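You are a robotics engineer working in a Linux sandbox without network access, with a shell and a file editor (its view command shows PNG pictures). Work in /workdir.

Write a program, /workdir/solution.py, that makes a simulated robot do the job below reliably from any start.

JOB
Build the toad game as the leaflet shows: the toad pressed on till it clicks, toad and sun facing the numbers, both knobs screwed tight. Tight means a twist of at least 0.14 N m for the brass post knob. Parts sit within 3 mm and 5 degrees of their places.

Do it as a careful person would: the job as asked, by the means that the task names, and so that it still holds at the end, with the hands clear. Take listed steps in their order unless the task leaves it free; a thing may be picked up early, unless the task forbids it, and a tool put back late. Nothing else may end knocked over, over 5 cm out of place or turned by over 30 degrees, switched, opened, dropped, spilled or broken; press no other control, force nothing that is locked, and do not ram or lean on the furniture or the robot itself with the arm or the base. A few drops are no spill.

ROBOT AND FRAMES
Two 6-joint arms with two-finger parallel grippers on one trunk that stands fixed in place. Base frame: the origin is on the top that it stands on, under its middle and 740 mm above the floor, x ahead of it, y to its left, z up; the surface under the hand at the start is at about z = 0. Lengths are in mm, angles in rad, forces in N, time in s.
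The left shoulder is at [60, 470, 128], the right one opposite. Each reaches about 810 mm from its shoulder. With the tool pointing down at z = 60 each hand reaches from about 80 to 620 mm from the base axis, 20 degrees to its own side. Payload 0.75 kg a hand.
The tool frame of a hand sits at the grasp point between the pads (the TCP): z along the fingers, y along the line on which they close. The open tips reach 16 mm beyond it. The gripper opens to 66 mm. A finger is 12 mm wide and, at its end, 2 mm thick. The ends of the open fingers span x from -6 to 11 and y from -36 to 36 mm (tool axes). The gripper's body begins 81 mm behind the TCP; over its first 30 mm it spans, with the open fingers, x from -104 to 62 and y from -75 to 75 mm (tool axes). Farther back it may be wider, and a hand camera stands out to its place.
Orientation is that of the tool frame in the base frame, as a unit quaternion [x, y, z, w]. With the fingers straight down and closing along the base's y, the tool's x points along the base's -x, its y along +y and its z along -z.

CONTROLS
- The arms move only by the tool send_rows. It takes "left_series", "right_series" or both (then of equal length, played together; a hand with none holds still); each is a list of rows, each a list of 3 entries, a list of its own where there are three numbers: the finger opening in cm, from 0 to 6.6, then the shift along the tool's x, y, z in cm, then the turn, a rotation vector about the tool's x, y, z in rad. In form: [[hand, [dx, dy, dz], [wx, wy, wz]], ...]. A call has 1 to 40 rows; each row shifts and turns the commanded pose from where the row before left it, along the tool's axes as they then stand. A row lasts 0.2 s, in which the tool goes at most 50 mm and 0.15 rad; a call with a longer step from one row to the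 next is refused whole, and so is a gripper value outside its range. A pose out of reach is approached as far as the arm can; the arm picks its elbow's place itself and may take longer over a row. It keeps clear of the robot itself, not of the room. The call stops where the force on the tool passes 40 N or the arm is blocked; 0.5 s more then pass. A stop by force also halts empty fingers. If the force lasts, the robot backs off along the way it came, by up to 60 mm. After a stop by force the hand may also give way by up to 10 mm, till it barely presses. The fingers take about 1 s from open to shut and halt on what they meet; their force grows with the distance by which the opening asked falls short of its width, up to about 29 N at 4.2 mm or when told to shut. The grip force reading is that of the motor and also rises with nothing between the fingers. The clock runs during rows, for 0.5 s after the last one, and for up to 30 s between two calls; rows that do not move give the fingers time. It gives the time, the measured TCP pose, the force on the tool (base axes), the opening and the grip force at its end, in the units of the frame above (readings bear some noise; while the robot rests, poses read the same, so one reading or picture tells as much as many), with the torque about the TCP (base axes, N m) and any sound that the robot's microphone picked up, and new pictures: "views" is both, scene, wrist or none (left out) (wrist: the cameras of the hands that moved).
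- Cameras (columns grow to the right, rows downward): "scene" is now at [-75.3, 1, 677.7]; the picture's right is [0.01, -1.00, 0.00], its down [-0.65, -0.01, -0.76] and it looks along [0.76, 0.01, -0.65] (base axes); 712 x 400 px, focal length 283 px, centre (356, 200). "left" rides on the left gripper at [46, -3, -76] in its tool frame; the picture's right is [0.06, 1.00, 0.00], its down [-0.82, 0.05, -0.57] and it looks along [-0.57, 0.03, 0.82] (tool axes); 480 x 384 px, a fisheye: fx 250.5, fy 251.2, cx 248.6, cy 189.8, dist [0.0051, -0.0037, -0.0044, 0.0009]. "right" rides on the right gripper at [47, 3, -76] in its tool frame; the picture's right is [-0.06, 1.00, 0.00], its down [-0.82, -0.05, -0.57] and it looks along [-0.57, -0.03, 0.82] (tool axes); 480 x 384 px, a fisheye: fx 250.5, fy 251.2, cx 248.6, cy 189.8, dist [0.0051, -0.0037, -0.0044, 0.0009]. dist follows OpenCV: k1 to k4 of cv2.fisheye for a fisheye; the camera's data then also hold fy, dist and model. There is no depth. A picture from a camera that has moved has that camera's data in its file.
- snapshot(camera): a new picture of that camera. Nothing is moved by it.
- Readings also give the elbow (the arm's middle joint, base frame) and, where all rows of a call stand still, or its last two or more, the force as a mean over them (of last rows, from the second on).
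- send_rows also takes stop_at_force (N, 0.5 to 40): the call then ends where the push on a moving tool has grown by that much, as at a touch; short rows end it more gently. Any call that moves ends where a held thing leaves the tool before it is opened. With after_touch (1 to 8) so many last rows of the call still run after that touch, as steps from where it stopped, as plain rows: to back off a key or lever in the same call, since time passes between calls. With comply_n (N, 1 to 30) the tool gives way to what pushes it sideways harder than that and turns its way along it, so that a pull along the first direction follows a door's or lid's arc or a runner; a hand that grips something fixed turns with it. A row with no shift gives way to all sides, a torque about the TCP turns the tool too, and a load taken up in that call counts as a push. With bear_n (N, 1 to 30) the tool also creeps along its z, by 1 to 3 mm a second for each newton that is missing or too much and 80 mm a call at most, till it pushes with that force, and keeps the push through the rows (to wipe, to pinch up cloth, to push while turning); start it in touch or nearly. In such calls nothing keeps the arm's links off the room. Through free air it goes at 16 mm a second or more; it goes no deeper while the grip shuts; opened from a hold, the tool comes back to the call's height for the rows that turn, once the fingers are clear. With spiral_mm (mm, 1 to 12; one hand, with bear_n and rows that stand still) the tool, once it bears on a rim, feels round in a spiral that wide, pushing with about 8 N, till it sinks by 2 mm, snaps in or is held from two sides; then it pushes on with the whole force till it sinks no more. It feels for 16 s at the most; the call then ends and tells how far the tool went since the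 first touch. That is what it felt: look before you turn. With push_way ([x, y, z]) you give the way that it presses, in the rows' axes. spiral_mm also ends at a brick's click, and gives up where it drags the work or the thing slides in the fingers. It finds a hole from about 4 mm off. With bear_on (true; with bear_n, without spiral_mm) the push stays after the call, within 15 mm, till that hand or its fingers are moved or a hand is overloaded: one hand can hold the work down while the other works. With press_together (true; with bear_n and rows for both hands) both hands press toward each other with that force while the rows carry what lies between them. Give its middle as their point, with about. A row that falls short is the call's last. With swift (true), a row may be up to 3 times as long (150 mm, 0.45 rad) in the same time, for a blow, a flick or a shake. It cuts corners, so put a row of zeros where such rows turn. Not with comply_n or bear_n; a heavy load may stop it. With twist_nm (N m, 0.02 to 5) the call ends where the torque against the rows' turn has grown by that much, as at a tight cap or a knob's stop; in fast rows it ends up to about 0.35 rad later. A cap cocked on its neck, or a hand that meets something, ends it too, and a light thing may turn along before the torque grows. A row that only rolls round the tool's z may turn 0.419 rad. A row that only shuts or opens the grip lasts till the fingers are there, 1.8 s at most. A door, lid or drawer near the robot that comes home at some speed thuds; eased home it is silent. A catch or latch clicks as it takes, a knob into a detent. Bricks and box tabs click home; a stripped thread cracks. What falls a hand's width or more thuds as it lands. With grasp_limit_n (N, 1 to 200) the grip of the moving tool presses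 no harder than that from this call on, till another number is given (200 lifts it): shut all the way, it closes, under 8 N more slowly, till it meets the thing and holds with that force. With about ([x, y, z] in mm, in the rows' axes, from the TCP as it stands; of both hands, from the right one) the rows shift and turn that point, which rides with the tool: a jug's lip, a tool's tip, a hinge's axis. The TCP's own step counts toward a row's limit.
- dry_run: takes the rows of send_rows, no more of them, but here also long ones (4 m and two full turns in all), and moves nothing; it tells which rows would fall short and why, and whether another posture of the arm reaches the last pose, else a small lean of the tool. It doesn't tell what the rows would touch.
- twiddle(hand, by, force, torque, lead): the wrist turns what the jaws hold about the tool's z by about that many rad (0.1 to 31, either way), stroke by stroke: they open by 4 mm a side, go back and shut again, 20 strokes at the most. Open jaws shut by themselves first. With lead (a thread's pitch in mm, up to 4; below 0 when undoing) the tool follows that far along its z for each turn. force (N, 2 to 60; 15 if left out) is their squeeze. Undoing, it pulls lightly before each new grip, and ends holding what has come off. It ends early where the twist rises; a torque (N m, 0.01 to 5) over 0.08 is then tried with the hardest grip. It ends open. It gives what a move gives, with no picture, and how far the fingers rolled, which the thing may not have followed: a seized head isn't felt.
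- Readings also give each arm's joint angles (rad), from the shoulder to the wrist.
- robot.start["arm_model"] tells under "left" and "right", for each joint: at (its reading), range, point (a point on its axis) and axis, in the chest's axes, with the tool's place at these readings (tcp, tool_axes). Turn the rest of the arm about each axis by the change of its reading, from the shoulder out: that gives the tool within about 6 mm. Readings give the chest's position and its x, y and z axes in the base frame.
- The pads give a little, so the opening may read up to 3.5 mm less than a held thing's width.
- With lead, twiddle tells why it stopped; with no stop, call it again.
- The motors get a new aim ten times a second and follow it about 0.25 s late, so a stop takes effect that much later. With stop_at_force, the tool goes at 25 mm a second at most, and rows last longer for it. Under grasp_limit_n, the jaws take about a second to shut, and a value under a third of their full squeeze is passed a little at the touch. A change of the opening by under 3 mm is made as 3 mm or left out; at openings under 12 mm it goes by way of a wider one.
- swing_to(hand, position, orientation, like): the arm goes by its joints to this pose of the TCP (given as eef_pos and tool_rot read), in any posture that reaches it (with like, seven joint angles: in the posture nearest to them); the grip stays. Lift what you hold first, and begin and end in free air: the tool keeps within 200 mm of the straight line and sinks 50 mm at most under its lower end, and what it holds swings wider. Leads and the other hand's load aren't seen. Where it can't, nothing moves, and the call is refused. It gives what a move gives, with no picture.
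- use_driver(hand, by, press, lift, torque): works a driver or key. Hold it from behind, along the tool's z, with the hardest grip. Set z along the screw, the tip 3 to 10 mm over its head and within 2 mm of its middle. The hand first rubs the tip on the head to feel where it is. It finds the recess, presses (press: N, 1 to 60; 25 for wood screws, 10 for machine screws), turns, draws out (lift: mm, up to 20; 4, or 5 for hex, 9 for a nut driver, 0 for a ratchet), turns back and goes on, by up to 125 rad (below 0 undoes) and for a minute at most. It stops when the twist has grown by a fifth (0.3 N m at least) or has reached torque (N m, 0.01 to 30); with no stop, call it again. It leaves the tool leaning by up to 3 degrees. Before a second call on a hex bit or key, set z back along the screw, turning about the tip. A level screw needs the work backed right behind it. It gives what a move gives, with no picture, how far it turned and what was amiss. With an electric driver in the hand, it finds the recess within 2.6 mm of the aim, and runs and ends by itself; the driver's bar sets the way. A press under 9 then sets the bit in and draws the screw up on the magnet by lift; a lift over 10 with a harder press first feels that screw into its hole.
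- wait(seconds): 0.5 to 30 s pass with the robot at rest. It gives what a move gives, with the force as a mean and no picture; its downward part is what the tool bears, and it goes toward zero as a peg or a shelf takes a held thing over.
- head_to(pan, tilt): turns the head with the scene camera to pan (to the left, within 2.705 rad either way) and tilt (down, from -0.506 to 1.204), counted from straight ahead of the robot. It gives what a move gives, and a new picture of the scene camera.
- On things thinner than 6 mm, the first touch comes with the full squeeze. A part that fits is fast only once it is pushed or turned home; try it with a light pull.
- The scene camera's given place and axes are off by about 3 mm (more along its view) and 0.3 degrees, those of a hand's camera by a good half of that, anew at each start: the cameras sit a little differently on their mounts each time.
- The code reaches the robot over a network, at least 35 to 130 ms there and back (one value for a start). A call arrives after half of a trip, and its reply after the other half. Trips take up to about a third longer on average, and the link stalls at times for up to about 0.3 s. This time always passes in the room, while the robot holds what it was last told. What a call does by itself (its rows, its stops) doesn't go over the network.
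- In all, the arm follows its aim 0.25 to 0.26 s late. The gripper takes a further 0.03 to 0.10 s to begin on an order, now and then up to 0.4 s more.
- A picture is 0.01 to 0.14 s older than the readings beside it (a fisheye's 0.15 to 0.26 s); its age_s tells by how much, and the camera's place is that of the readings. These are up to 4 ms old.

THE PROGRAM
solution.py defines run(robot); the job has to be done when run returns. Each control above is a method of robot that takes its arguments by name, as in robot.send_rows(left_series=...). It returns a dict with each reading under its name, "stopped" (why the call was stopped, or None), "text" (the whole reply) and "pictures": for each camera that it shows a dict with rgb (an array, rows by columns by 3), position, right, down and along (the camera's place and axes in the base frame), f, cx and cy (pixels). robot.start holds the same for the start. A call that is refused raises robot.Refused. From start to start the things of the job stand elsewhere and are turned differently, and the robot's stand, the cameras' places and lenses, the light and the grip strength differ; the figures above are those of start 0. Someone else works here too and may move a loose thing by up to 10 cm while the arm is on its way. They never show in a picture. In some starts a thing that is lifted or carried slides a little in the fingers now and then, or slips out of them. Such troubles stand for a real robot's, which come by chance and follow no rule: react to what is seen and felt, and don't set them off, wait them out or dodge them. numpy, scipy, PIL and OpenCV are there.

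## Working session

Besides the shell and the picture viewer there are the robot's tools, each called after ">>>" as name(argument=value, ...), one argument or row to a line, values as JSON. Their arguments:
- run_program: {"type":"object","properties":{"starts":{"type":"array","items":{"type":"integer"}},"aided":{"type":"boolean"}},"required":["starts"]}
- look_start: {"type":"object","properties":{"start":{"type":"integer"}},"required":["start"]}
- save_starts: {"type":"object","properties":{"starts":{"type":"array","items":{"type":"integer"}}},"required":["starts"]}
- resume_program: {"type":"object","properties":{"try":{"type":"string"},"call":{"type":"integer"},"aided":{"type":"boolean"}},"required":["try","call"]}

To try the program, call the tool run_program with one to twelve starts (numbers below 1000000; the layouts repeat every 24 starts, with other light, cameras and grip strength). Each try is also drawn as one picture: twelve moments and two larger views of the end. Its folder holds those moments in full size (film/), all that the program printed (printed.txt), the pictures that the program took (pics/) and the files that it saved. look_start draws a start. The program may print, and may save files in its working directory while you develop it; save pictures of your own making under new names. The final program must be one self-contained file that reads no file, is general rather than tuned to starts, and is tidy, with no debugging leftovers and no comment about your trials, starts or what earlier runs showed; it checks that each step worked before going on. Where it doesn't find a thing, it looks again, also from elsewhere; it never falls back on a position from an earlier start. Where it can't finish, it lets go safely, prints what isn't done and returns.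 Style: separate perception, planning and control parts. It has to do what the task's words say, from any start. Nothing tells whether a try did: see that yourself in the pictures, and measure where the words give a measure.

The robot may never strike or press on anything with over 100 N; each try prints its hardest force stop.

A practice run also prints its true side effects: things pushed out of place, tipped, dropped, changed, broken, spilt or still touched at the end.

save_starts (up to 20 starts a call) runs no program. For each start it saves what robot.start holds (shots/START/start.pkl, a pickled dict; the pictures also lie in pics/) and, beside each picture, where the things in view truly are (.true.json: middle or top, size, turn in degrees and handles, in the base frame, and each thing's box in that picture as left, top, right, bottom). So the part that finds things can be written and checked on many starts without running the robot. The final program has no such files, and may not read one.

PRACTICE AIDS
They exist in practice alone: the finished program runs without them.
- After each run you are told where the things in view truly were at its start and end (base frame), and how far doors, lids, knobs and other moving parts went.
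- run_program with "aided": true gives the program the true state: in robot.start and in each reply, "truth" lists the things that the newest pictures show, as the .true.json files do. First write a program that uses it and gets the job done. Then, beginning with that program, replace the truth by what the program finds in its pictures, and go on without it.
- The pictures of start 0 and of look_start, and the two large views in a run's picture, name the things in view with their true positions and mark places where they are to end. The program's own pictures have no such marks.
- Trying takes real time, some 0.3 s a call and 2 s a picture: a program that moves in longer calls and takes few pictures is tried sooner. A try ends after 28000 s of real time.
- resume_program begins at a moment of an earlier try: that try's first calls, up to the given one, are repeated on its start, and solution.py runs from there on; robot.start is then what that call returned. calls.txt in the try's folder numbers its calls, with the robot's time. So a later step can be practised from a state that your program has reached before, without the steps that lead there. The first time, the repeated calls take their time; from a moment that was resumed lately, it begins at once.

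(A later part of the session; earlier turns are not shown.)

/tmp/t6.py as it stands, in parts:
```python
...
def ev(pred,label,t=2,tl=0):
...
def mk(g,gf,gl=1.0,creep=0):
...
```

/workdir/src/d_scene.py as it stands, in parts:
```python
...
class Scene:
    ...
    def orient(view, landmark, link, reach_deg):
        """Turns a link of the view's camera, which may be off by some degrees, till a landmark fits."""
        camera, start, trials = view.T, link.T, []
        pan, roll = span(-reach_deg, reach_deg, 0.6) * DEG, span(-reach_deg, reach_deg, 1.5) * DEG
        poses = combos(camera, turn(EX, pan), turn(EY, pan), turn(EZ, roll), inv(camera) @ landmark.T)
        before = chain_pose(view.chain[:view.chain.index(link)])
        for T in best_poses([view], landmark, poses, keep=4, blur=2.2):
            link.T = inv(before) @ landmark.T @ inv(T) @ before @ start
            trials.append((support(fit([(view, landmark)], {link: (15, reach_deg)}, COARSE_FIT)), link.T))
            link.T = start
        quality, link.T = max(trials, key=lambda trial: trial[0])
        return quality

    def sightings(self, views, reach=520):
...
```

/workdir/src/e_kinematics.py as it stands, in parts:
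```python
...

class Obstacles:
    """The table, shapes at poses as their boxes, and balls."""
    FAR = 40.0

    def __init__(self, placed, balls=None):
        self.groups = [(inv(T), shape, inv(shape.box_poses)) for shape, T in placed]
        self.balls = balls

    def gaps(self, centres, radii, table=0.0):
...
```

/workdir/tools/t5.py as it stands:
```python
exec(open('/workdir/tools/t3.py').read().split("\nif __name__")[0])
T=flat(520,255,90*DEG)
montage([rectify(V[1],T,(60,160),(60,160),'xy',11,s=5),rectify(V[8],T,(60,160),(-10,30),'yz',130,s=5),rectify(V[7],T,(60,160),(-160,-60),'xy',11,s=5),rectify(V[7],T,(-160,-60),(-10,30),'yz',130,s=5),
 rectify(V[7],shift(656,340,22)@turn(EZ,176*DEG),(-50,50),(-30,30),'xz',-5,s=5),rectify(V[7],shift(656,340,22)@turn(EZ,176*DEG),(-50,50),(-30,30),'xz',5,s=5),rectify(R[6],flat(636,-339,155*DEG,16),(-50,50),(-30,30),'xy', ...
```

```bash
cd /workdir; cat tools/hook.py; cat tools/x_full.py; cat tools/build.py; cat /tmp/t6.py; grep -n "SAG\|FRICTION\|lags" tools/sim.py
```

```text
# ---- development hooks
import builtins,pickle,time,sys,io,os,glob,json,traceback
np.set_printoptions(suppress=True,precision=2,linewidth=200)
G=globals(); DEV=dict(robot=None,calls=0,t=0.0,t0=time.time(),n=0,truth={},log=None)
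def log(*a):
    if DEV['log'] is None: DEV['log']=open('log.txt','a') if DEV['robot'] is not None else sys.stdout
    builtins.print('[%d %.0f %.0f]'%(DEV['calls'],DEV['t'],time.time()-DEV['t0']),*a,file=DEV['log'],flush=True)
class Pk(pickle.Pickler):
    def persistent_id(s,o):
        if isinstance(o,type) and G.get(o.__name__) is o and o.__module__==Scene.__module__: return ('g',o.__name__)
        if isinstance(o,Shape):
            for k,v in SHAPES.items():
                if v is o: return ('s',k)
            if o is UPPER_ARM_SHAPE: return ('g','UPPER_ARM_SHAPE')
            if o is FOREARM_SHAPE: return ('g','FOREARM_SHAPE')
            if len(o.solids)==9: return ('h',int(round(2*np.abs(o.solids[0].corners[:,1]).min())))
        if isinstance(o,Proxy): return ('r',)
class Upk(pickle.Unpickler):
    def persistent_load(s,p):
        return G[p[1]] if p[0]=='g' else SHAPES[p[1]] if p[0]=='s' else hand_shape(p[1]) if p[0]=='h' else DEV['robot']
def _pic_get(s): d=dict(s.__dict__); d['_maps']={}; d.pop('tone'); return d
def _pic_set(s,d): s.__dict__.update(d); s.tone=cv2.GaussianBlur(np.sqrt(s.rgb.astype(np.float32)/255+0.02),(0,0),0.6)
Picture.__getstate__=_pic_get; Picture.__setstate__=_pic_set
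def _view_get(s): d=dict(s.__dict__); d['blind']=(np.packbits(s.blind>0),s.blind.shape); return d
def _view_set(s,d): s.__dict__.update(d); s.blind=np.unpackbits(d['blind'][0])[:np.prod(d['blind'][1])].reshape(d['blind'][1])
View.__getstate__=_view_get; View.__setstate__=_view_set
def _arm_get(s): d=dict(s.__dict__); d['_blinds']={}; return d
Arm.__getstate__=_arm_get
def dump(name,o):
    with open(name+'.pkl','wb') as f: Pk(f).dump(o)
def load(name):
    with open(name if name.endswith('.pkl') else name+'.pkl','rb') as f: return Upk(f).load()
KN={'toad game cabinet':'cabinet','cream sun board':'sun board','red side board':'side board','pale divider':'divider','green deck':'deck','yellow paddle wheel':'wheel','chrome bridge':'bridge','brass toad':'toad','brass post knob':'knob','toad game leaflet':'leaflet'}
class Proxy:
    def __init__(s,r): s._r=r; s.start=r.start; s.Refused=r.Refused; DEV['robot']=s; s.last=r.start
    def __getattr__(s,name):
        f=getattr(s._r,name)
        def call(**k):
            DEV['calls']+=1
            r=f(**k); s.last=r
            if 't' in r: DEV['t']=r['t']
            if r.get('truth'): DEV['truth']=r['truth']
            if r.get('stopped') or name in('twiddle',) or any(w in r.get('text','').lower() for w in('heard',)): log('REPLY',name,r.get('stopped'),'|',[l for l in r['text'].split('\n') if not l.startswith(('left_','right_','chest','head','t:'))])
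            return r
        return call
def draw(view,s=2,gamma=0.75,roi=None,items=None,col=(0,255,255),blind=False):
    im=(255*(view.picture.rgb[:,:,::-1]/255.)**gamma).astype(np.uint8)
    if blind: im[view.blind>0,2]+=40
    im=cv2.resize(im,None,fx=s,fy=s,interpolation=cv2.INTER_CUBIC)
    for it in items if items is not None else [i for i in view.items if isinstance(i,Thing)]:
        idx,_=view.edges(it); u=np.round((view.pixels(apply(it.T,it.shape.point[idx]))+0.5)*s-0.5).astype(int)
        u=u[(u[:,0]>=0)&(u[:,1]>=0)&(u[:,0]<im.shape[1]-1)&(u[:,1]<im.shape[0]-1)]
        for dx in range(1+(s>3)):
            for dy in range(1+(s>3)): im[u[:,1]+dy,u[:,0]+dx]=col
    if roi is not None:
        x,y,w,h=[int(v) for v in roi]; o=np.zeros((h*s,w*s,3),np.uint8); x=max(x,0);y=max(y,0); c=im[y*s:(y+h)*s,x*s:(x+w)*s]; o[:c.shape[0],:c.shape[1]]=c; im=o
    return im
def montage(ims,cols,f='/workdir/view/a.png',labels=None):
    h=max(i.shape[0] for i in ims); w=max(i.shape[1] for i in ims); rows=(len(ims)+cols-1)//cols
    M=np.zeros((rows*h,cols*w,3),np.uint8)
    for k,i in enumerate(ims):
        M[k//cols*h:k//cols*h+i.shape[0],k%cols*w:k%cols*w+i.shape[1]]=i
        if labels: cv2.putText(M,str(labels[k]),(k%cols*w+4,k//cols*h+14),cv2.FONT_HERSHEY_SIMPLEX,0.5,(0,255,0),1)
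    cv2.imwrite(f,M)
def P(T): return '(%.1f %.1f %.1f | %.1f %.1f %.1f)'%(*T[:3,3],*Rotation.from_matrix(T[:3,:3]).as_euler('xyz',degrees=True))
def S(step): return '(%.2f %.2f %.2f | %.2f %.2f %.2f)'%(*step[:3],*(step[3:]/DEG))
def wrap_method(cls,name,after=None,before=None):
    f=cls.__dict__[name]; static=isinstance(f,staticmethod); f=f.__func__ if static else f
    def g(*a,**k):
        if before: before(*a,**k)
        r=f(*a,**k)
        if after: after(r,*a,**k)
        return r
    setattr(cls,name,staticmethod(g) if static else g)
def true_of(thing):
    c=[t for t in DEV['truth'].get('things',[]) if KN.get(t['name'],'tray') in thing.kind] if isinstance(DEV['truth'],dict) else [t for t in DEV['truth'] if KN.get(t['name'],'tray') in thing.kind]
    return min(c,key=lambda t:norm(np.subtract(t['centre'],thing.middle))) if c else None
def resume(robot,path):
    robot=Proxy(robot); J=load('/workdir/runs/'+path); DEV['calls']=int(path.split('/c')[-1]); DEV['t']=robot.start['t']
    if not isinstance(J,Job):
        J.station.__dict__.setdefault('sounds',''); J=Job(J.station,J.planner); J.parts=J.scene.all(*[s.kind for s in STEPS]); J.site=J.scene.one('cabinet').T
    DEV['J']=J
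    return J
def fresh(robot):
    st=Station(Proxy(robot),Scene()); DEV['J']=Job(st,Planner(st.scene,st.arms)); return DEV['J']
def truth():
    t=DEV['truth']; return t.get('things',[]) if isinstance(t,dict) else t
def TR(*kinds):
    for th in DEV['J'].scene.all(*kinds):
        t=true_of(th)
        if t: log('  true',th.kind,t['centre'],t['yaw'],t['tilt'],t['foot_top_z'],'believed',P(th.T),np.round(th.middle))
def mark(J): dump('c%d'%DEV['calls'],J); log('CHECKPOINT')
PICS=[]
def shot(v,label='',thing=None,size=None):
    im=draw(v,2,items=[i for i in v.items if isinstance(i,Thing) and i.kind!='leaflet']); cv2.putText(im,'%d %s'%(DEV['calls'],label),(4,16),0,0.55,(0,255,0),1); cv2.imwrite('v%03d.png'%DEV['calls'],im)
DEPTH={'divider':48,'deck':48,'toad':12,'wheel':10,'bridge':9,'sun board':40,'side board':40,'knob':12.5}

def MS(spot,th):
    d=spot.misses(th); return 'x %.1f..%.1f y %.1f..%.1f z %.1f..%.1f'%tuple(np.c_[d.min(0),d.max(0)].ravel())
def G2(g): return 'pad%s lean%.0f w%.0f'%(np.round(apply(g.pose,PAD)).astype(int),math.degrees(math.acos(np.clip(-g.pose[2,2],-1,1))),g.width)
CUR={}
def verbose():
    G['print']=lambda *a:(log('PRINT',*a),sys.stdout.write('[%d] '%DEV['calls']+' '.join(map(str,a))+'\n'))
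    wrap_method(Router,'route',lambda r,s,*a:log('ROUTE',s.thing.kind,r.hold.arm.side,r.way,'%.1f'%r.cost,G2(r.hold.grasp),P(r.target),r.taker and G2(r.taker.grasp)))
    wrap_method(Fitter,'insert',before=lambda s,th,spot,lips:CUR.update(spot=spot),after=lambda r,s,th,spot,lips:log('INSERTED',th.kind,MS(spot,th)))
    wrap_method(Fitter,'watch',before=lambda s,th,*a:CUR.update(pre=MS(CUR['spot'],th)),after=lambda r,s,th,*a:log('watch',CUR['pre'],'|',MS(CUR['spot'],th),np.round(s.scene.evidence(r[-2:],th),2)))
    wrap_method(Fitter,'observe',lambda r,s,th,spot,*a,**k:log('observed',len(r),MS(CUR['spot'],th),S(step_between(shift(*PAD),th.carrier.link.T)),np.round(s.scene.evidence(r,spot.base),2)))
    wrap_method(Fitter,'lower',lambda r,s,th,T,*a,**k:log('lowered',S(step_between(T,th.carrier.arm.T)),th.carrier.arm.force))
    wrap_method(Fitter,'check_sight',lambda r,s,th,views:(log('sight',th.kind,r,np.round(s.scene.evidence(views,th),2),P(th.T),MS(CUR['spot'],th) if CUR.get('seat') else ''),r or TR(th.kind)))
    wrap_method(Fitter,'check_seat',before=lambda *a:CUR.update(seat=1),after=lambda r,s,th,spot:(CUR.update(seat=0),TR(th.kind,'cabinet')))
    wrap_method(Scene,'find_in_hand',before=lambda s,th,v:CUR.update(ih=th.in_hand),after=lambda r,s,th,v:log('in hand',S(step_between(CUR['ih'],th.in_hand))))
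    wrap_method(Scene,'search',lambda r,s,th,views,*a:log('search',th.kind,r,P(th.T),np.round(s.evidence(views,th),2)))
    wrap_method(Scene,'find_near',lambda r,s,th,view:log('find_near',th.kind,r,P(th.T),np.round(s.evidence([view],th),2)))
    wrap_method(Planner,'next_pull',lambda r,s,goal:log('pull',len(r[0]),P(r[0][-1]),'goal',P(goal),'crowd %.0f'%s.crowding(r[0]).max(),[P(g) for g in r[1]]))
    wrap_method(Scout,'check_table',lambda r,s:log('table',[(t.kind,np.round(s.scene.evidence([VIEWS[-1][1]],t)[0],2).item()) for t in s.scene.all(*FURNITURE,'leaflet')]))
    wrap_method(Fastener,'stroke',lambda r,s,arm,k,spot,gently:(log('stroke',r,'%.1f'%spot.misses(k)[0,2],gently),TR('knob')))
    wrap_method(Fastener,'tighten',lambda r,s,arm:log('tighten',r,'%.2f'%arm.twist))
    wrap_method(Job,'survey',lambda r,s:TR(*SHAPES))
    wrap_method(Job,'persist',before=lambda s,action,*a:(log('=====',action.__name__,a and a[0].kind),action.__name__!='survey' and mark(s)))
    wrap_method(Station,'set_fingers',lambda r,s,arms,o:log('fingers',o,[a.opening for a in arms]) if o==0 else 0)
    def keep(r,s,*a): VIEWS.append((DEV['calls'],r)); flush(3)
    wrap_method(Station,'look',keep)
VIEWS=[]
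def flush(n=0):
    while len(VIEWS)>n:
        c,v=VIEWS.pop(0); dump('v%03d'%c,v); cv2.imwrite('v%03d.png'%c,LAST.pop(id(v)) if id(v) in LAST else v.picture.rgb[:,:,::-1])
LAST={}
def _rf(r,s,views,*a,**k):
    for c,v in VIEWS:
        if any(v is w for w in views):
            im=draw(v,2,items=[i for i in v.items if isinstance(i,Thing) and i.kind!='leaflet']); cv2.putText(im,str(c),(4,16),0,0.55,(0,255,0),1); LAST[id(v)]=im
wrap_method(Scene,'refine',_rf)
def guarded(f):
    def run(robot):
        try: f(robot)
        except Exception: log(traceback.format_exc()[-900:]); print('CRASH'); mark(DEV['J'])
        finally: flush()
    return run
def finish(J,skip=False):
    try:
        if not skip: J.build()
        else:
            for step in STEPS:
                if J.open_places[step.kind] and (step.kind!='toad' or not any(k.middle[1]>100 for k in J.scene.all('knob'))): J.take_step(step)
                while J.open_places[step.kind]: J.persist(J.build_in,step)
    except Trouble as e: print('Stopped',e)
    J.persist(J.clear_hands); print('open',{k:len(v) for k,v in J.open_places.items() if v},'calls',DEV['calls'],'t %.0f'%DEV['t'],'real %.0f'%(time.time()-DEV['t0']))
def pin_all(sc):
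    for st in STEPS[:7]:
        for t in sc.all(st.kind):
            if t.carrier is not None and getattr(t.carrier,'kind','')==st.base:
                b=sc.one(st.base); t.pin(Spot(b,b.T@min(st.places,key=lambda p:norm(p[:3,3]-t.link.T[:3,3]))))
verbose(); Job.ATTEMPTS=4
@guarded
def run(robot): finish(fresh(robot))
import sys,glob
src='\n\n'.join(open(f).read().strip('\n')+'\n' for f in sorted(glob.glob('/workdir/src/*.py')))
if len(sys.argv)>1:
    src+='\n\n'+open('/workdir/tools/hook.py').read()+'\n\n'+open('/workdir/tools/%s.py'%sys.argv[1]).read()
open('/workdir/solution.py','w').write(src); compile(src,'solution.py','exec'); print(src.count('\n'),'lines')
exec(open('/tmp/t5.py').read().split('for a in (0,1):\n  for j')[0])
def ev(pred,label,t=2,tl=0):
    E={'long':[],'first':[],'small':[]}
    for a in (0,1):
        st={}
        for r in [r for r in rows if r['a']==a]:
            d=D[r['i']]; q=d['reads'][-1,a]; way=np.sign(r['want'])*(np.abs(r['want'])*JOINT_WEIGHT/1e3>0.15)
            moved_=(r['mv']*way>0.8)
            p=pred(st,r,way,None); e=np.where(moved_,r['lag'][t]-p,0)
            pred(st,r,way*moved_,np.where(moved_,r['lag'][tl]-p,0))
            E['long' if r['long'] else 'first' if d['kind']==20 else 'small'].append(norm(Ls[a].tool(q+e/1e3)[:3,3]-Ls[a].tool(q)[:3,3]))
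    print(label.ljust(40),{k:'%.2f/%.2f'%(np.sqrt(np.mean(np.square(v))),np.percentile(v,90)) for k,v in E.items()})
def old(st,r,way,miss):
    l=st.setdefault('l',1e3*np.array([Arm.SAG+Arm.FRICTION,Arm.SAG-Arm.FRICTION]))
    if miss is None: return np.where(way>0,l[1],l[0])
    l+=0.5*np.clip(miss,-12,12)*np.array([way<0,way>0])
def model(r,F=(2.6,2.6,2.0,2.0,2.2,2.5)):
    lv=r['lev'][:,2]/100
    sag=np.array([0,4.1*lv[1],2.0*lv[2],9*lv[3],1.5+4*lv[4],0]); fr=np.array(F)*[1,lv[1],lv[2],1,1,1]
    return sag,fr
def mk(g,gf,gl=1.0,creep=0):
    def f(st,r,way,miss):
        b=st.setdefault('b',np.zeros(6)); k=st.setdefault('k',np.zeros(6)); sag,fr=model(r)
        if miss is None:
            if r['long']: b*=gl
            return sag+b-way*(fr+k)
        miss=miss+creep*way*np.array([.6,1.4,2,.7,1,.3])
        b+=g*miss; k-=gf*way*miss
    return f
ev(old,'old'); ev(old,'old learn late',2,1)
ev(mk(0,0),'model')
for g in (0.3,0.5,0.7,1):
    for gf in (0,0.15):
        ev(mk(g,gf,0.7),f'g{g} gf{gf} t0'); ev(mk(g,gf,0.7,1),f'g{g} gf{gf} t0+creep');ev(mk(g,gf,0.7),f'g{g} gf{gf} t1',2,1)
10:        q=s.L[h].joints(s.cmd[h],False)+Arm.SAG; s.q[h]=np.clip(s.q[h],q-Arm.FRICTION,q+Arm.FRICTION)
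```

```bash
cd /workdir; cat /tmp/t5.py; cat tools/sim.py; cat tools/mv.py; sed -n 1,50p src/e_kinematics.py | grep -n "def \|^[A-Z_]* =" ; grep -n "^def \|^class \|    def " src/a_geometry.py
```

```text
exec(open('/workdir/tools/mv.py').read())
np.set_printoptions(precision=1,linewidth=220)
D=pickle.load(open('runs/040_start100/lag.pkl','rb'))
Ls=[Linkage([60,470,128]),Linkage([60,-470,128])]
def levers(L,q):
    F=L.frames(q); pts=[F[2][:3,3],F[4][:3,3],apply(F[5],np.array([0,0,70.]))]
    out=[]
    for k in range(6):
        ax=L.signs[k]*F[k][:3,:3]@JOINT_AXES[k]; o=F[k][:3,3]
        out.append([ax@np.cross(p-o,-EZ) if k<lim else 0 for p,lim in zip(pts,(2,3,6))])
    return np.array(out)
rows=[]
for i,d in enumerate(D[1:],1):
    for a in (0,1):
        r=d['reads'][:,a]; prev=D[i-1]['reads'][-1,a]; c=d['courses'][a][-1]
        rows.append(dict(a=a,i=i,lag=(r-c)*1e3,mv=(r[-1]-prev)*1e3,want=(d['goals'][a]-prev)*1e3,lev=levers(Ls[a],r[-1]),long=d['kind']=='long',n=len(d['courses'][a])))
for a in (0,1):
  for j in range(6):
    for s in (-1,1):
        R=[r for r in rows if r['a']==a and r['mv'][j]*s>2 and r['want'][j]*s>0]
        for t in (0,3):
            y=np.array([r['lag'][t,j] for r in R]); X=np.array([[1,r['lev'][j,2]/100] for r in R]); 
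            b=np.linalg.lstsq(X,y,rcond=None)[0]
            print('arm',a,'j',j,'dir %2d n %3d t%d'%(s,len(R),t),'mean %6.1f sd %4.1f'%(y.mean(),y.std()),'fit',b,'res %.1f'%(y-X@b).std(),end='   ')
        print('lever %.0f..%.0f'%(100*X[:,1].min(),100*X[:,1].max()))
pickle.dump(rows,open('/tmp/rows.pkl','wb'))
# kinematic stand-in for the robot: tests planning and control flow without vision
exec(open('/workdir/tools/mv.py').read())
class Kin:
    class Refused(Exception): pass
    def __init__(s,n):
        s.start=pickle.load(open(f'/workdir/shots/{n}/start.pkl','rb')); s.sides=('left','right'); s.t=0; s.n=0; s.pics=0
        s.L={h:Linkage(np.add(s.start['chest position'],s.start['arm_model'][h]['point'][1])) for h in s.sides}
        s.cmd={h:tool_of(s.start,h) for h in s.sides}; s.q={h:s.L[h].joints(s.cmd[h],False) for h in s.sides}; s.w={h:66.0 for h in s.sides}; s.width={h:23.8 for h in s.sides}; s.twist=0; s.turns=0
    def go(s,h):
        q=s.L[h].joints(s.cmd[h],False)+Arm.SAG; s.q[h]=np.clip(s.q[h],q-Arm.FRICTION,q+Arm.FRICTION)
        if np.any(s.q[h]<JOINT_LOW-0.12) or np.any(s.q[h]>JOINT_HIGH+0.12): s.bad.add('%s %s'%(h,np.round(s.q[h],1)))
    bad=set()
    def reply(s,text='',stopped=None):
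        r=dict(text=text,stopped=stopped,t=s.t); s.n+=1
        for h in s.sides:
            T=s.L[h].tool(s.q[h]); r.update({h+'_eef_pos':T[:3,3],h+'_tool_rot':Rotation.from_matrix(T[:3,:3]).as_quat(),h+'_grip_width':s.w[h],h+'_force':[0,0,0],h+'_ft_torque':-s.twist*T[:3,2]})
        return r
    def wait(s,seconds): s.t+=seconds; return s.reply()
    def head_to(s,**k): return s.reply()
    def swing_to(s,hand,position,orientation,like): s.cmd[hand]=pose(Rotation.from_quat(orientation).as_matrix(),position); s.go(hand); s.t+=1; return s.reply()
    def send_rows(s,left_series=None,right_series=None,**k):
        for h,rows in zip(s.sides,(left_series,right_series)):
            for w,d,r in rows or ():
                assert norm(d)<=5 and norm(r)<=(0.15 if norm(d)+norm(r[:2])>0 else 0.419) and 0<=w<=6.6,(w,d,r)
                s.cmd[h]=s.cmd[h]@step_pose(np.r_[np.multiply(d,10),r]); s.go(h); s.w[h]=10*w if w else s.width[h]
        s.t+=0.5+0.2*len(left_series or right_series); stop=None
        if 'twist_nm' in k:
            s.turns+=1
            if s.turns%10 in (9,0): stop='twist'; s.twist=0.3
        return s.reply('heard: snap' if 'bear_n' in k else '',stop)
def world(n):
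    R=Kin(n); st=Station(R,Scene()); J=Job(st,Planner(st.scene,st.arms)); DEV['J']=J; R.bad=set()
    J.scene.things=[Thing(k,T) for k,T,tilt in layout(n)]
    for t in J.scene.things:
        if t.kind not in FURNITURE+('leaflet',):
            o=[u for u in J.scene.all('board tray','deck tray') if np.all(np.abs(apply(inv(u.T),t.middle)[:2])<(127,147))]
            if o: t.pass_to(o[0],SETTLED)
    J.parts=J.scene.all(*[s.kind for s in STEPS]); J.site=J.planner.work_site()
    for s in STEPS: J.open_places[s.kind]=J.open_places[s.kind][:len(J.scene.all(s.kind))]
    return J,R
def _look(s,arm=None):
    s.robot.pics+=1; s.robot.t+=1; arm=arm or s.arms[0]
    return View(arm.picture,arm.chain+[arm.mount],[t.as_now() for t in s.scene.things],arm.blind(),arm.free)
Station.look=_look; Scene.refine=lambda *a,**k:[]; Scene.evidence=staticmethod(lambda *a:(0.9,0.9)); Scene.locate=lambda *a,**k:(0.9,0.9); Scene.find_near=lambda *a:True
wrap_method(Fitter,'take',before=lambda s,th,hold:s.station.robot.width.update({hold.arm.side:hold.grasp.width}))
wrap_method(Fastener,'stroke',lambda r,s,arm,k,spot,gently:k.put(spot.T@shift(z=1)))
wrap_method(Fitter,'check_seat',before=lambda s,th,spot:th.put(spot.T))
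OUT=[]
def note(x): OUT.append(x); V and builtins.print('   ',x,flush=True)
V=False; G['print']=lambda *a:note('!!'+' '.join(map(str,a)))
wrap_method(Planner,'next_pull',lambda r,s,goal:note('pull%d/c%.0f'%(len(r[0]),s.crowding(r[0]).max())))
wrap_method(Fitter,'take',before=lambda s,th,hold:note('%s:%s%s'%(th.kind[:4],hold.arm.side[0].upper(),'h' if th.held else '')+(' '+G2(hold.grasp)+P(th.T) if V else '')))
wrap_method(Fitter,'observe',lambda r,s,*a,**k:len(r)<3 and note('views%d'%len(r)))
wrap_method(Fastener,'screw',lambda r,s,k,spot:0)
wrap_method(Planner,'roll_room',lambda r,s,arm,*a:min(r[0]+r[1],9)<4 and note('room%.1f'%(r[0]+r[1])))
Job.ATTEMPTS=2
def whole(n,only=None):
    J,R=world(n); OUT.clear(); t0=time.time()
    try:
        J.persist(J.set_cabinet)
        for step in STEPS if only is None else ():
            J.take_step(step)
        J.clear_hands()
    except Trouble as e: note('STOP')
    builtins.print(n,np.round(J.site[:2,3]),' '.join(OUT),'| calls',R.n+R.pics,'pics',R.pics,'t %.0f cpu %.0f'%(R.t,time.time()-t0),list(R.bad)[:3] or '',flush=True)
    return J
if __name__=='__main__':
    V='v' in sys.argv
    for n in [int(a) for a in sys.argv[1:] if a.isdigit()]: whole(n,'drag' if 'drag' in sys.argv else None)
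import glob
for _f in sorted(glob.glob('/workdir/src/*.py'))+['/workdir/tools/hook.py']: exec(compile(open(_f).read(),_f,'exec'))
def tool_of(st,h): return pose(Rotation.from_quat(st[h+'_tool_rot']).as_matrix(),st[h+'_eef_pos'])
def onplane(pic,T,px,axis,val):
    r=pic.rays(px)@T[:3,:3].T; t=(val-T[axis,3])/r[...,axis]; return T[:3,3]+t[...,None]*r
def gridded(pic,s=2,roi=None,gamma=0.5,step=20):
    x0,y0,w,h=roi or (0,0,pic.width,pic.height)
    im=(255*(pic.rgb[y0:y0+h,x0:x0+w,::-1]/255.)**gamma).astype(np.uint8); im=cv2.resize(im,None,fx=s,fy=s,interpolation=cv2.INTER_CUBIC)
    for x in range(-(-x0//step)*step,x0+w,step):
        cv2.putText(im,str(x),(int((x-x0+.5)*s)-10,10),0,0.33,(0,255,255),1)
        for y in range(-(-y0//step)*step,y0+h,step): cv2.circle(im,(int((x-x0+.5)*s),int((y-y0+.5)*s)),1,(0,0,255),-1)
    for y in range(-(-y0//step)*step,y0+h,step): cv2.putText(im,str(y),(0,int((y-y0+.5)*s)+4),0,0.33,(0,255,255),1)
    return im
def rectify(v,T,a,b,axes='xz',at=0.0,s=4,gamma=.7,step=10):
    A,B=np.meshgrid(np.arange(a[0],a[1],1/s),np.arange(b[1],b[0],-1/s)); Q=np.full(A.shape+(3,),float(at)); Q[...,'xyz'.index(axes[0])]=A; Q[...,'xyz'.index(axes[1])]=B
    im=cv2.remap(v.picture.rgb[:,:,::-1].copy(),v.pixels(apply(T,Q)).astype(np.float32),None,cv2.INTER_CUBIC); im=(255*(im/255.)**gamma).astype(np.uint8)
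    for x in range(int(np.ceil(a[0]/step))*step,a[1],step):
        for y in range(int(np.ceil(b[0]/step))*step,b[1],step): cv2.circle(im,(int((x-a[0])*s),int((b[1]-y)*s)),2 if x%(5*step)==0 and y%(5*step)==0 else 1,(255,0,0) if x==0 or y==0 else (0,255,0),-1)
    return im
def zoom(v,thing,size=110,s=3,gamma=.75,lines=True,items=None):
    u=v.pixels(thing.middle if hasattr(thing,'middle') else thing)
    return draw(v,s,gamma,(u[0]-size/2,u[1]-size/2,size,size),(items or [thing]) if lines else [])
def truth_poses(things):
    out=[]
    for t in things:
        k=KN.get(t['name']) or ('board tray' if t['centre'][1]>0 else 'deck tray'); sh=SHAPES[k]; c=t['centre']
        T=flat(c[0],c[1],t['yaw']*DEG,t['foot_top_z'][0])@shift(-sh.centre[0],-sh.centre[1])
        out.append((k,T,t['tilt']))
    return out
def layout(s):
    th={}
    for n in (s%24,s%24+24):
      for f in glob.glob(f'/workdir/shots/{n}/pics/000_*.true.json'):
        for t in json.load(open(f))['things']:
            if not any(k[0]==t['name'] and norm(np.subtract(k[1],t['centre']))<4 for k in th): th[(t['name'],tuple(t['centre']))]=t
    out=truth_poses(th.values()); ks=[o[0] for o in out]; get=lambda k:[o[1] for o in out if o[0]==k][0]
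    if 'board tray' not in ks: out.append(('board tray',get('sun board')@shift(0,-122,-5),0))
    if 'deck tray' not in ks: out.append(('deck tray',get('deck')@shift(0,-50,-23),0))
    if 'leaflet' not in ks: out.append(('leaflet',flat(200,0,90*DEG),0))
    return out
class Fake:
    Refused=Exception
    def __init__(s,n): s.start=pickle.load(open(f'/workdir/shots/{n}/start.pkl','rb'))
    def snapshot(s,camera): return s.start
def bundle(pairs,free,build,Pm,names,spreads,sd=2.0):
    from scipy.spatial import cKDTree
    col={l:6*k for k,l in enumerate(free)}; n=6*len(free); N=n+len(names); P0=dict(Pm)
    stiff=np.concatenate([np.r_[np.broadcast_to(mm,3),np.broadcast_to(dg,3)*DEG] for mm,dg in free.values()])**-2.0
    for sp in spreads:
        sh=build(Pm); Dp=[]
        for k in names:
            Q=dict(Pm); Q[k]+=0.01; s2=build(Q); d,j=cKDTree(s2.point).query(sh.point); dd=(s2.point[j]-sh.point)/0.01; dd[d>0.05]=0; Dp.append(dd)
        Dp=np.array(Dp); H=np.diag(np.r_[stiff,np.full(len(names),sd**-2)]); g=np.r_[stiff*np.concatenate([step_between(l.T,l.home) for l in free]),[(P0[k]-Pm[k])/sd**2 for k in names]]; ee=[]
        for v,it,tag in pairs:
            if tag: it.shape=sh
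        for v,it,tag in pairs:
            m=EdgeMatch(v,it)
            if not len(m.points): continue
            m.seek(math.ceil(2.5*sp)); miss,share,local=m.residuals(sp); cam=v.T
            pull=np.einsum('ni,nij->nj',m.normal,v.picture.slopes(local))@cam[:3,:3].T
            Jm=np.zeros((len(miss),N)); link_slopes(it.chain,1,apply(cam,local),pull,col,Jm); link_slopes(v.chain,-1,apply(cam,local),pull,col,Jm)
            if tag: Jm[:,n:]=np.einsum('knj,nj->nk',Dp[:,m.index],pull@it.T[:3,:3]); ee.append(support([m]))
            W=Jm.T*(share*m.extent/(10*sp**2)); H+=W@Jm; g+=W@miss
        C=np.linalg.inv(H); st=C@g
        for l,k in col.items(): l.T=l.T@step_pose(st[k:k+6])
        for k,d in zip(names,st[n:]): Pm[k]+=float(d)
    sh=build(Pm)
    for v,it,tag in pairs:
        if tag: it.shape=sh
    print('support %.2f'%np.mean(ee),' '.join('%s=%.2f(%.2f)'%(k,Pm[k],s) for k,s in zip(names,np.sqrt(np.diag(C)[n:]))))
4:def balls_along(start, end, radius):
9:UPPER_BALLS = np.array(balls_along((0, 0, 70), (0, 0, 260), 25) + balls_along((10, 0, 295), UPPER_ARM, 38))
10:FOREARM_BALLS = np.array(balls_along((0, 0, 30), (0, 0, 60), 38) + balls_along((0, 0, 90), (0, 0, 180), 25)
12:BODY_BALLS = np.array(balls_along((0, 0, -170), (0, 0, -130), 38) + balls_along((3, -52, -97), (3, 52, -97), 29)
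14:FINGER_BALLS = np.array([(x, 0.1 * (14 - z) + radius, z, radius) for z, xs, radius in (
20:def finger_balls(opening):
25:def shape_balls(shape):
36:    def __init__(self, linkage, opening, load=None, grip=None):
46:    def centres(self, q):
15:class Trouble(Exception):
26:def unit(v):
31:def norm(v):
35:def wrap(angle, period=2 * math.pi):
39:def pose(rotation=None, position=None):
48:def shift(x=0.0, y=0.0, z=0.0):
52:def rotation(vector):
56:def rotvec(R):
60:def turn(axis, angle):
67:def slide(axis, distance):
72:def combos(*factors):
80:def span(low, high, step):
84:def turns(axis, step_deg, low_deg=0, high_deg=359):
88:def flat(x, y, yaw, z=0.0):
93:def inv(T):
100:def apply(T, points):
105:def moved(T, vector):
110:def yaw_of(T):
114:def tilt_of(T):
118:def step_pose(step):
123:def step_between(A, B):
129:def blend(A, B, share):
133:def gap_between(A, B):
138:class Solid:
141:    def __init__(self, corners, colour, place=np.eye(4), edges=True):
152:    def depth(self, points):
156:    def creases(self):
166:    def skin(self, spacing):
175:    def crossing(self, eye, rays):
184:def box(xs, ys, zs, colour, **options):
188:def prism(outline, ys, colour, **options):
193:def ring(radius, sides):
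198:def lathe(profile, colour, place=np.eye(4), sides=24, stretch=1.0, **options):
204:def ellipsoid(radii, colour, place):
209:class Shape:
217:    def __init__(self, solids, spacing=2.0, holes=(), symmetries=(), marks=None):
230:    def depth(self, points):
236:    def _sample_edges(self):
262:    def _sample_skin(self):
269:    def stances(self):
279:    def laid(self, turns):
284:    def hit(self, eye, rays):
289:        def passing(body, index):
```

```bash
cd /workdir; sed -n 44,90p src/e_kinematics.py | head -5; python3 - <<'E'
s=open('/workdir/src/e_kinematics.py').read()
i=s.index('class Obstacles'); j=s.index('return q\n')
print(s[j:i])
E
cat tools/x_r.py; awk -F'[][ ]' '$2>=620 && $2<=720' runs/039_start100/log.txt | cut -c1-200
```

```text
        self.radii = np.concatenate([balls[:, 3] for balls in self.groups.values()])

    def centres(self, q):
        frames = self.linkage.frames(q)
        return np.concatenate([apply(frames[k], balls[:, :3]) for k, balls in self.groups.items()], axis=-2)
verbose(); Job.ATTEMPTS=4
def _ord(r,s,control,**k):
    for a in s.arms:
        if a.load is not None and CUR.get('trace'): log('   ',control,np.round(a.T[:3,3],2),np.round(a.read*1e3,1))
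wrap_method(Station,'order',_ord)
wrap_method(Station,'look',lambda r,s,arm=None:arm is not None and arm.load is not None and CUR.get('trace') and log('    pic',np.round(arm.T[:3,3],2),np.round(arm.read*1e3,1)))
wrap_method(Fitter,'insert',before=lambda *a:CUR.update(trace=1),after=lambda *a:CUR.update(trace=0))
wrap_method(Fitter,'watch',lambda r,s,th,*a:th.held and log('    fit',np.round(th.carrier.arm.T[:3,3],2),'grip',S(step_between(shift(*PAD),th.carrier.link.T)),'cab',P(s.scene.one('cabinet').T)))
@guarded
def run(robot): finish(resume(robot,'037_start97/c774'),True)
[621 968 1445] watch x -0.6..-0.6 y 0.3..0.7 z 32.1..33.0 | x -0.2..-0.2 y 0.5..0.5 z 31.9..33.0 [0.84 0.84]
[622 971 1450] lowered (0.39 -1.03 -1.99 | 0.04 0.37 -0.07) [-0.2  0.5 10.9]
[622 971 1450] INSERTED sun board x -0.5..-0.5 y -1.2..-0.9 z -1.2..0.3
[628 976 1460] watch x -0.5..-0.5 y -1.2..-0.9 z -1.2..0.3 | x -0.9..-0.8 y -0.1..0.4 z -1.2..-0.1 [0.73 0.85]
[628 976 1461] sight sun board True [0.72 0.85] (340.5 53.7 65.3 | -0.4 0.3 90.1) x -0.8..-0.8 y -0.1..0.3 z -1.3..-0.1
[628 976 1461]   true cabinet [441.0, 55.0, 59.0] 89.0 0 [0.0, 117.0] believed (439.7 54.6 -0.0 | -0.0 0.0 90.0) [440.  55.  58.]
[628 976 1461]   true sun board [342.0, 56.0, 119.0] 89.0 0 [66.0, 172.0] believed (340.6 54.5 66.0 | -0.0 0.0 90.0) [341.  55. 119.]
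[628 976 1461] ===== build_in side board
[628 976 1461] CHECKPOINT
[629 976 1463] table [('cabinet', 0.92), ('deck tray', 0.94), ('leaflet', 0.7), ('board tray', 0.94)]
[629 976 1463] ROUTE side board left fit 0.4 pad[ 0  0 42] lean0 w6 (439.3 178.2 66.0 | 0.0 0.0 179.7) None
[629 976 1463] ROUTE side board left hand over 10.7 pad[76  0 28] lean30 w6 (399.6 -90.6 174.8 | -20.8 -0.4 85.5) pad[ 0  0 42] lean15 w6
[629 976 1464] ROUTE side board left fit 0.4 pad[ 0  0 42] lean0 w6 (439.3 178.2 66.0 | 0.0 0.0 179.7) None
[629 976 1464] ROUTE side board left hand over 10.7 pad[76  0 28] lean30 w6 (399.6 -90.6 174.8 | -20.8 -0.4 85.5) pad[ 0  0 42] lean15 w6
[629 976 1464] ROUTE side board left fit 0.4 pad[ 0  0 42] lean0 w6 (439.3 178.2 66.0 | 0.0 0.0 179.7) None
[633 988 1471] sight side board True [0.89 0.89] (438.5 358.3 5.0 | -0.0 -0.0 90.3) 
[636 990 1474] sight side board True [0.83 0.88] (439.3 359.1 5.0 | -0.0 -0.0 90.2) 
[640 996 1479] fingers 0 [5.2]
[643 998 1483] sight side board True [0.88 0.81] (442.2 359.9 30.5 | -0.6 -0.2 90.0) 
[643 998 1483] ROUTE side board left fit 0.4 pad[ 0  1 42] lean0 w5 (441.6 179.3 66.0 | 0.0 0.0 178.9) None
[646 1004 1490] sight side board True [0.86 0.66] (438.5 176.0 123.6 | 0.6 -3.6 178.8) 
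[652 1012 1504] in hand (-0.08 -0.41 -0.23 | -1.20 0.15 -0.05)
[652 1012 1505] sight side board True [0.78 0.91] (440.3 178.3 118.1 | -3.1 0.1 178.5) 
[652 1012 1505] observed 3 x -0.1..0.1 y -3.7..-0.2 z 51.8..52.3 (-0.20 1.45 1.59 | -2.98 -0.38 0.43) [0.87 0.64]
[659 1021 1518] watch x -0.2..-0.2 y 0.3..1.0 z 44.0..44.2 | x -0.9..-0.8 y -0.0..1.4 z 44.6..45.6 [0.75 0.86]
[666 1028 1528] watch x -0.4..-0.4 y -0.3..0.3 z 42.0..42.2 | x -0.1..-0.1 y 0.4..0.5 z 43.1..43.4 [0.75 0.85]
[667 1031 1533] lowered (-0.65 -0.96 -6.10 | 0.46 -0.32 0.15) [ 0.2 -1.1 14.2]
[671 1033 1542] watch x -1.0..-1.0 y 0.8..1.2 z 38.6..39.7 | x -0.9..-0.9 y 0.7..0.9 z 38.8..39.8 [0.81 0.85]
[679 1040 1555] watch x -0.6..-0.6 y 0.8..0.9 z 42.6..42.9 | x -1.1..-1.1 y 0.6..1.0 z 42.5..42.8 [0.82 0.85]
[684 1044 1562] watch x -0.2..-0.2 y 0.2..0.6 z 42.6..42.9 | x -0.1..-0.0 y 0.3..0.7 z 43.5..44.2 [0.8  0.86]
[685 1048 1567] lowered (-0.07 0.44 -5.83 | 0.13 -0.33 0.04) [ 0.4 -1.3 13.7]
[689 1050 1574] watch x -0.4..-0.4 y -0.7..-0.7 z 38.2..39.3 | x -0.6..-0.6 y -0.1..-0.0 z 38.8..39.6 [0.82 0.86]
[695 1055 1584] watch x 0.5..0.5 y 0.2..0.6 z 42.8..42.8 | x 0.6..0.6 y -0.1..0.1 z 42.8..43.1 [0.81 0.85]
[696 1058 1589] lowered (0.14 -0.08 -6.38 | 0.04 -0.33 -0.00) [ 0.6 -0.4 15. ]
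[700 1060 1596] watch x 0.7..0.7 y -0.3..-0.2 z 38.8..39.9 | x 0.7..0.7 y -0.4..-0.2 z 38.7..39.7 [0.81 0.87]
[707 1066 1605] watch x -0.9..-0.9 y 0.0..0.3 z 42.6..42.7 | x -0.5..-0.5 y 0.2..0.4 z 42.8..42.9 [0.81 0.86]
[708 1069 1610] lowered (0.12 -1.18 -6.05 | 0.27 -0.34 -0.14) [ 0.7 -1.4 13.4]
[712 1072 1618] watch x -1.1..-1.1 y 0.8..1.3 z 38.5..39.6 | x -1.1..-1.0 y 1.0..1.6 z 38.8..39.7 [0.81 0.86]
[718 1077 1627] watch x 0.3..0.3 y 0.6..0.9 z 42.9..43.4 | x 0.2..0.2 y 0.7..1.1 z 42.7..43.0 [0.79 0.86]
[719 1080 1632] lowered (-0.74 -0.46 -6.08 | 0.16 -0.44 0.09) [ 1.2 -1.2 13.1]Traceback (most recent call last):
  File "<stdin>", line 2, in <module>
ValueError: substring not found
```

```bash
cd /workdir; cp -r src /tmp/src_bak5; python3 - <<'E' 2>&1 | tail -8
s=open('/tmp/t6.py').read().split("ev(old,'old')")[0]
exec(s)
ev(old,'old')
for g in (0.2,0.3,0.4):
    for gl in (0.7,1): ev(mk(g,0,gl),f'g{g} gl{gl}')
E
sed -n 1,44p src/e_kinematics.py | head -3; ls src; grep -n "class Figure" -B22 -A14 src/*.py | cut -d- -f3- | cut -c1-170
```

```text
old                                      {'long': '1.99/3.11', 'first': '2.16/3.55', 'small': '1.36/2.13'}
g0.2 gl0.7                               {'long': '1.10/1.59', 'first': '1.01/1.46', 'small': '0.89/1.32'}
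g0.2 gl1                                 {'long': '1.14/1.55', 'first': '1.02/1.49', 'small': '0.89/1.28'}
g0.3 gl0.7                               {'long': '1.14/1.66', 'first': '1.01/1.50', 'small': '0.91/1.34'}
g0.3 gl1                                 {'long': '1.22/1.75', 'first': '1.04/1.53', 'small': '0.92/1.33'}
g0.4 gl0.7                               {'long': '1.19/1.74', 'first': '1.02/1.49', 'small': '0.95/1.42'}
g0.4 gl1                                 {'long': '1.30/1.97', 'first': '1.05/1.57', 'small': '0.96/1.42'}
# =============================================================================
# PLANNING: kinematics, clearance and paths
# =============================================================================
a_geometry.py
b_models.py
c_vision.py
d_scene.py
e_kinematics.py
f_planner.py
g_routes.py
h_station.py
i_skills.py
j_job.py
FOREARM_BALLS = np.array(balls_along((0, 0, 30), (0, 0, 60), 38) + balls_along((0, 0, 90), (0, 0, 180), 25)
                         + balls_along((0, 0, 210), (0, 0, 300), 38))
BODY_BALLS = np.array(balls_along((0, 0, -170), (0, 0, -130), 38) + balls_along((3, -52, -97), (3, 52, -97), 29)
                      + [(-78, 0, -126, 34), (-48, 0, -126, 22), (50, 0, -79, 17), (32, 0, -82, 13)])
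FINGER_BALLS = np.array([(x, 0.1 * (14 - z) + radius, z, radius) for z, xs, radius in (
    (14, (-4, 0.5, 5, 9.5), 1.8), (10, (-4, 1, 6, 10.5), 2.0), (5, (-3.5, 1.5, 6.5, 11), 2.5), (-1, (-3, 4.5, 12), 3.2),
    (-8, (-3, 4.5, 12), 4.0), (-16, (-5, 4, 13), 5.0), (-26, (-7, 4, 15), 6.2), (-38, (-10, 3, 16), 7.8),
    (-52, (-14, 3, 21), 9.5), (-68, (-7, 12), 11.5)) for x in xs])


def finger_balls(opening):
    return np.vstack([(FINGER_BALLS + (0, opening / 2, 0, 0)) * (1, side, 1, 1) for side in SIGNS])


@functools.cache
def shape_balls(shape):
    """Points of a shape's skin and edges, far enough apart to be few."""
    points = np.vstack([shape.corners, shape.point, shape.skin])
    _, first = np.unique(np.round(points / max(7.0, shape.radius / 7)), axis=0, return_index=True)
    return np.c_[points[first], np.zeros(len(first))]


src/e_kinematics.py:32:class Figure:
    """An arm as balls: links and body with a safety margin, fingers at an opening, and what they hold."""
    LINK_MARGIN, BODY_MARGIN = 8.0, 3.0

    def __init__(self, linkage, opening, load=None, grip=None):
        self.linkage = linkage
        hand = [BODY_BALLS + (0, 0, 0, self.BODY_MARGIN), finger_balls(opening)]
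        if load is not None:
            balls = shape_balls(load)
            hand.append(np.c_[apply(grip, balls[:, :3]), balls[:, 3]])
        margin = (0, 0, 0, self.LINK_MARGIN)
        self.groups = {1: UPPER_BALLS + margin, 2: FOREARM_BALLS + margin, 6: np.vstack(hand)}
        self.radii = np.concatenate([balls[:, 3] for balls in self.groups.values()])

    def centres(self, q):
```

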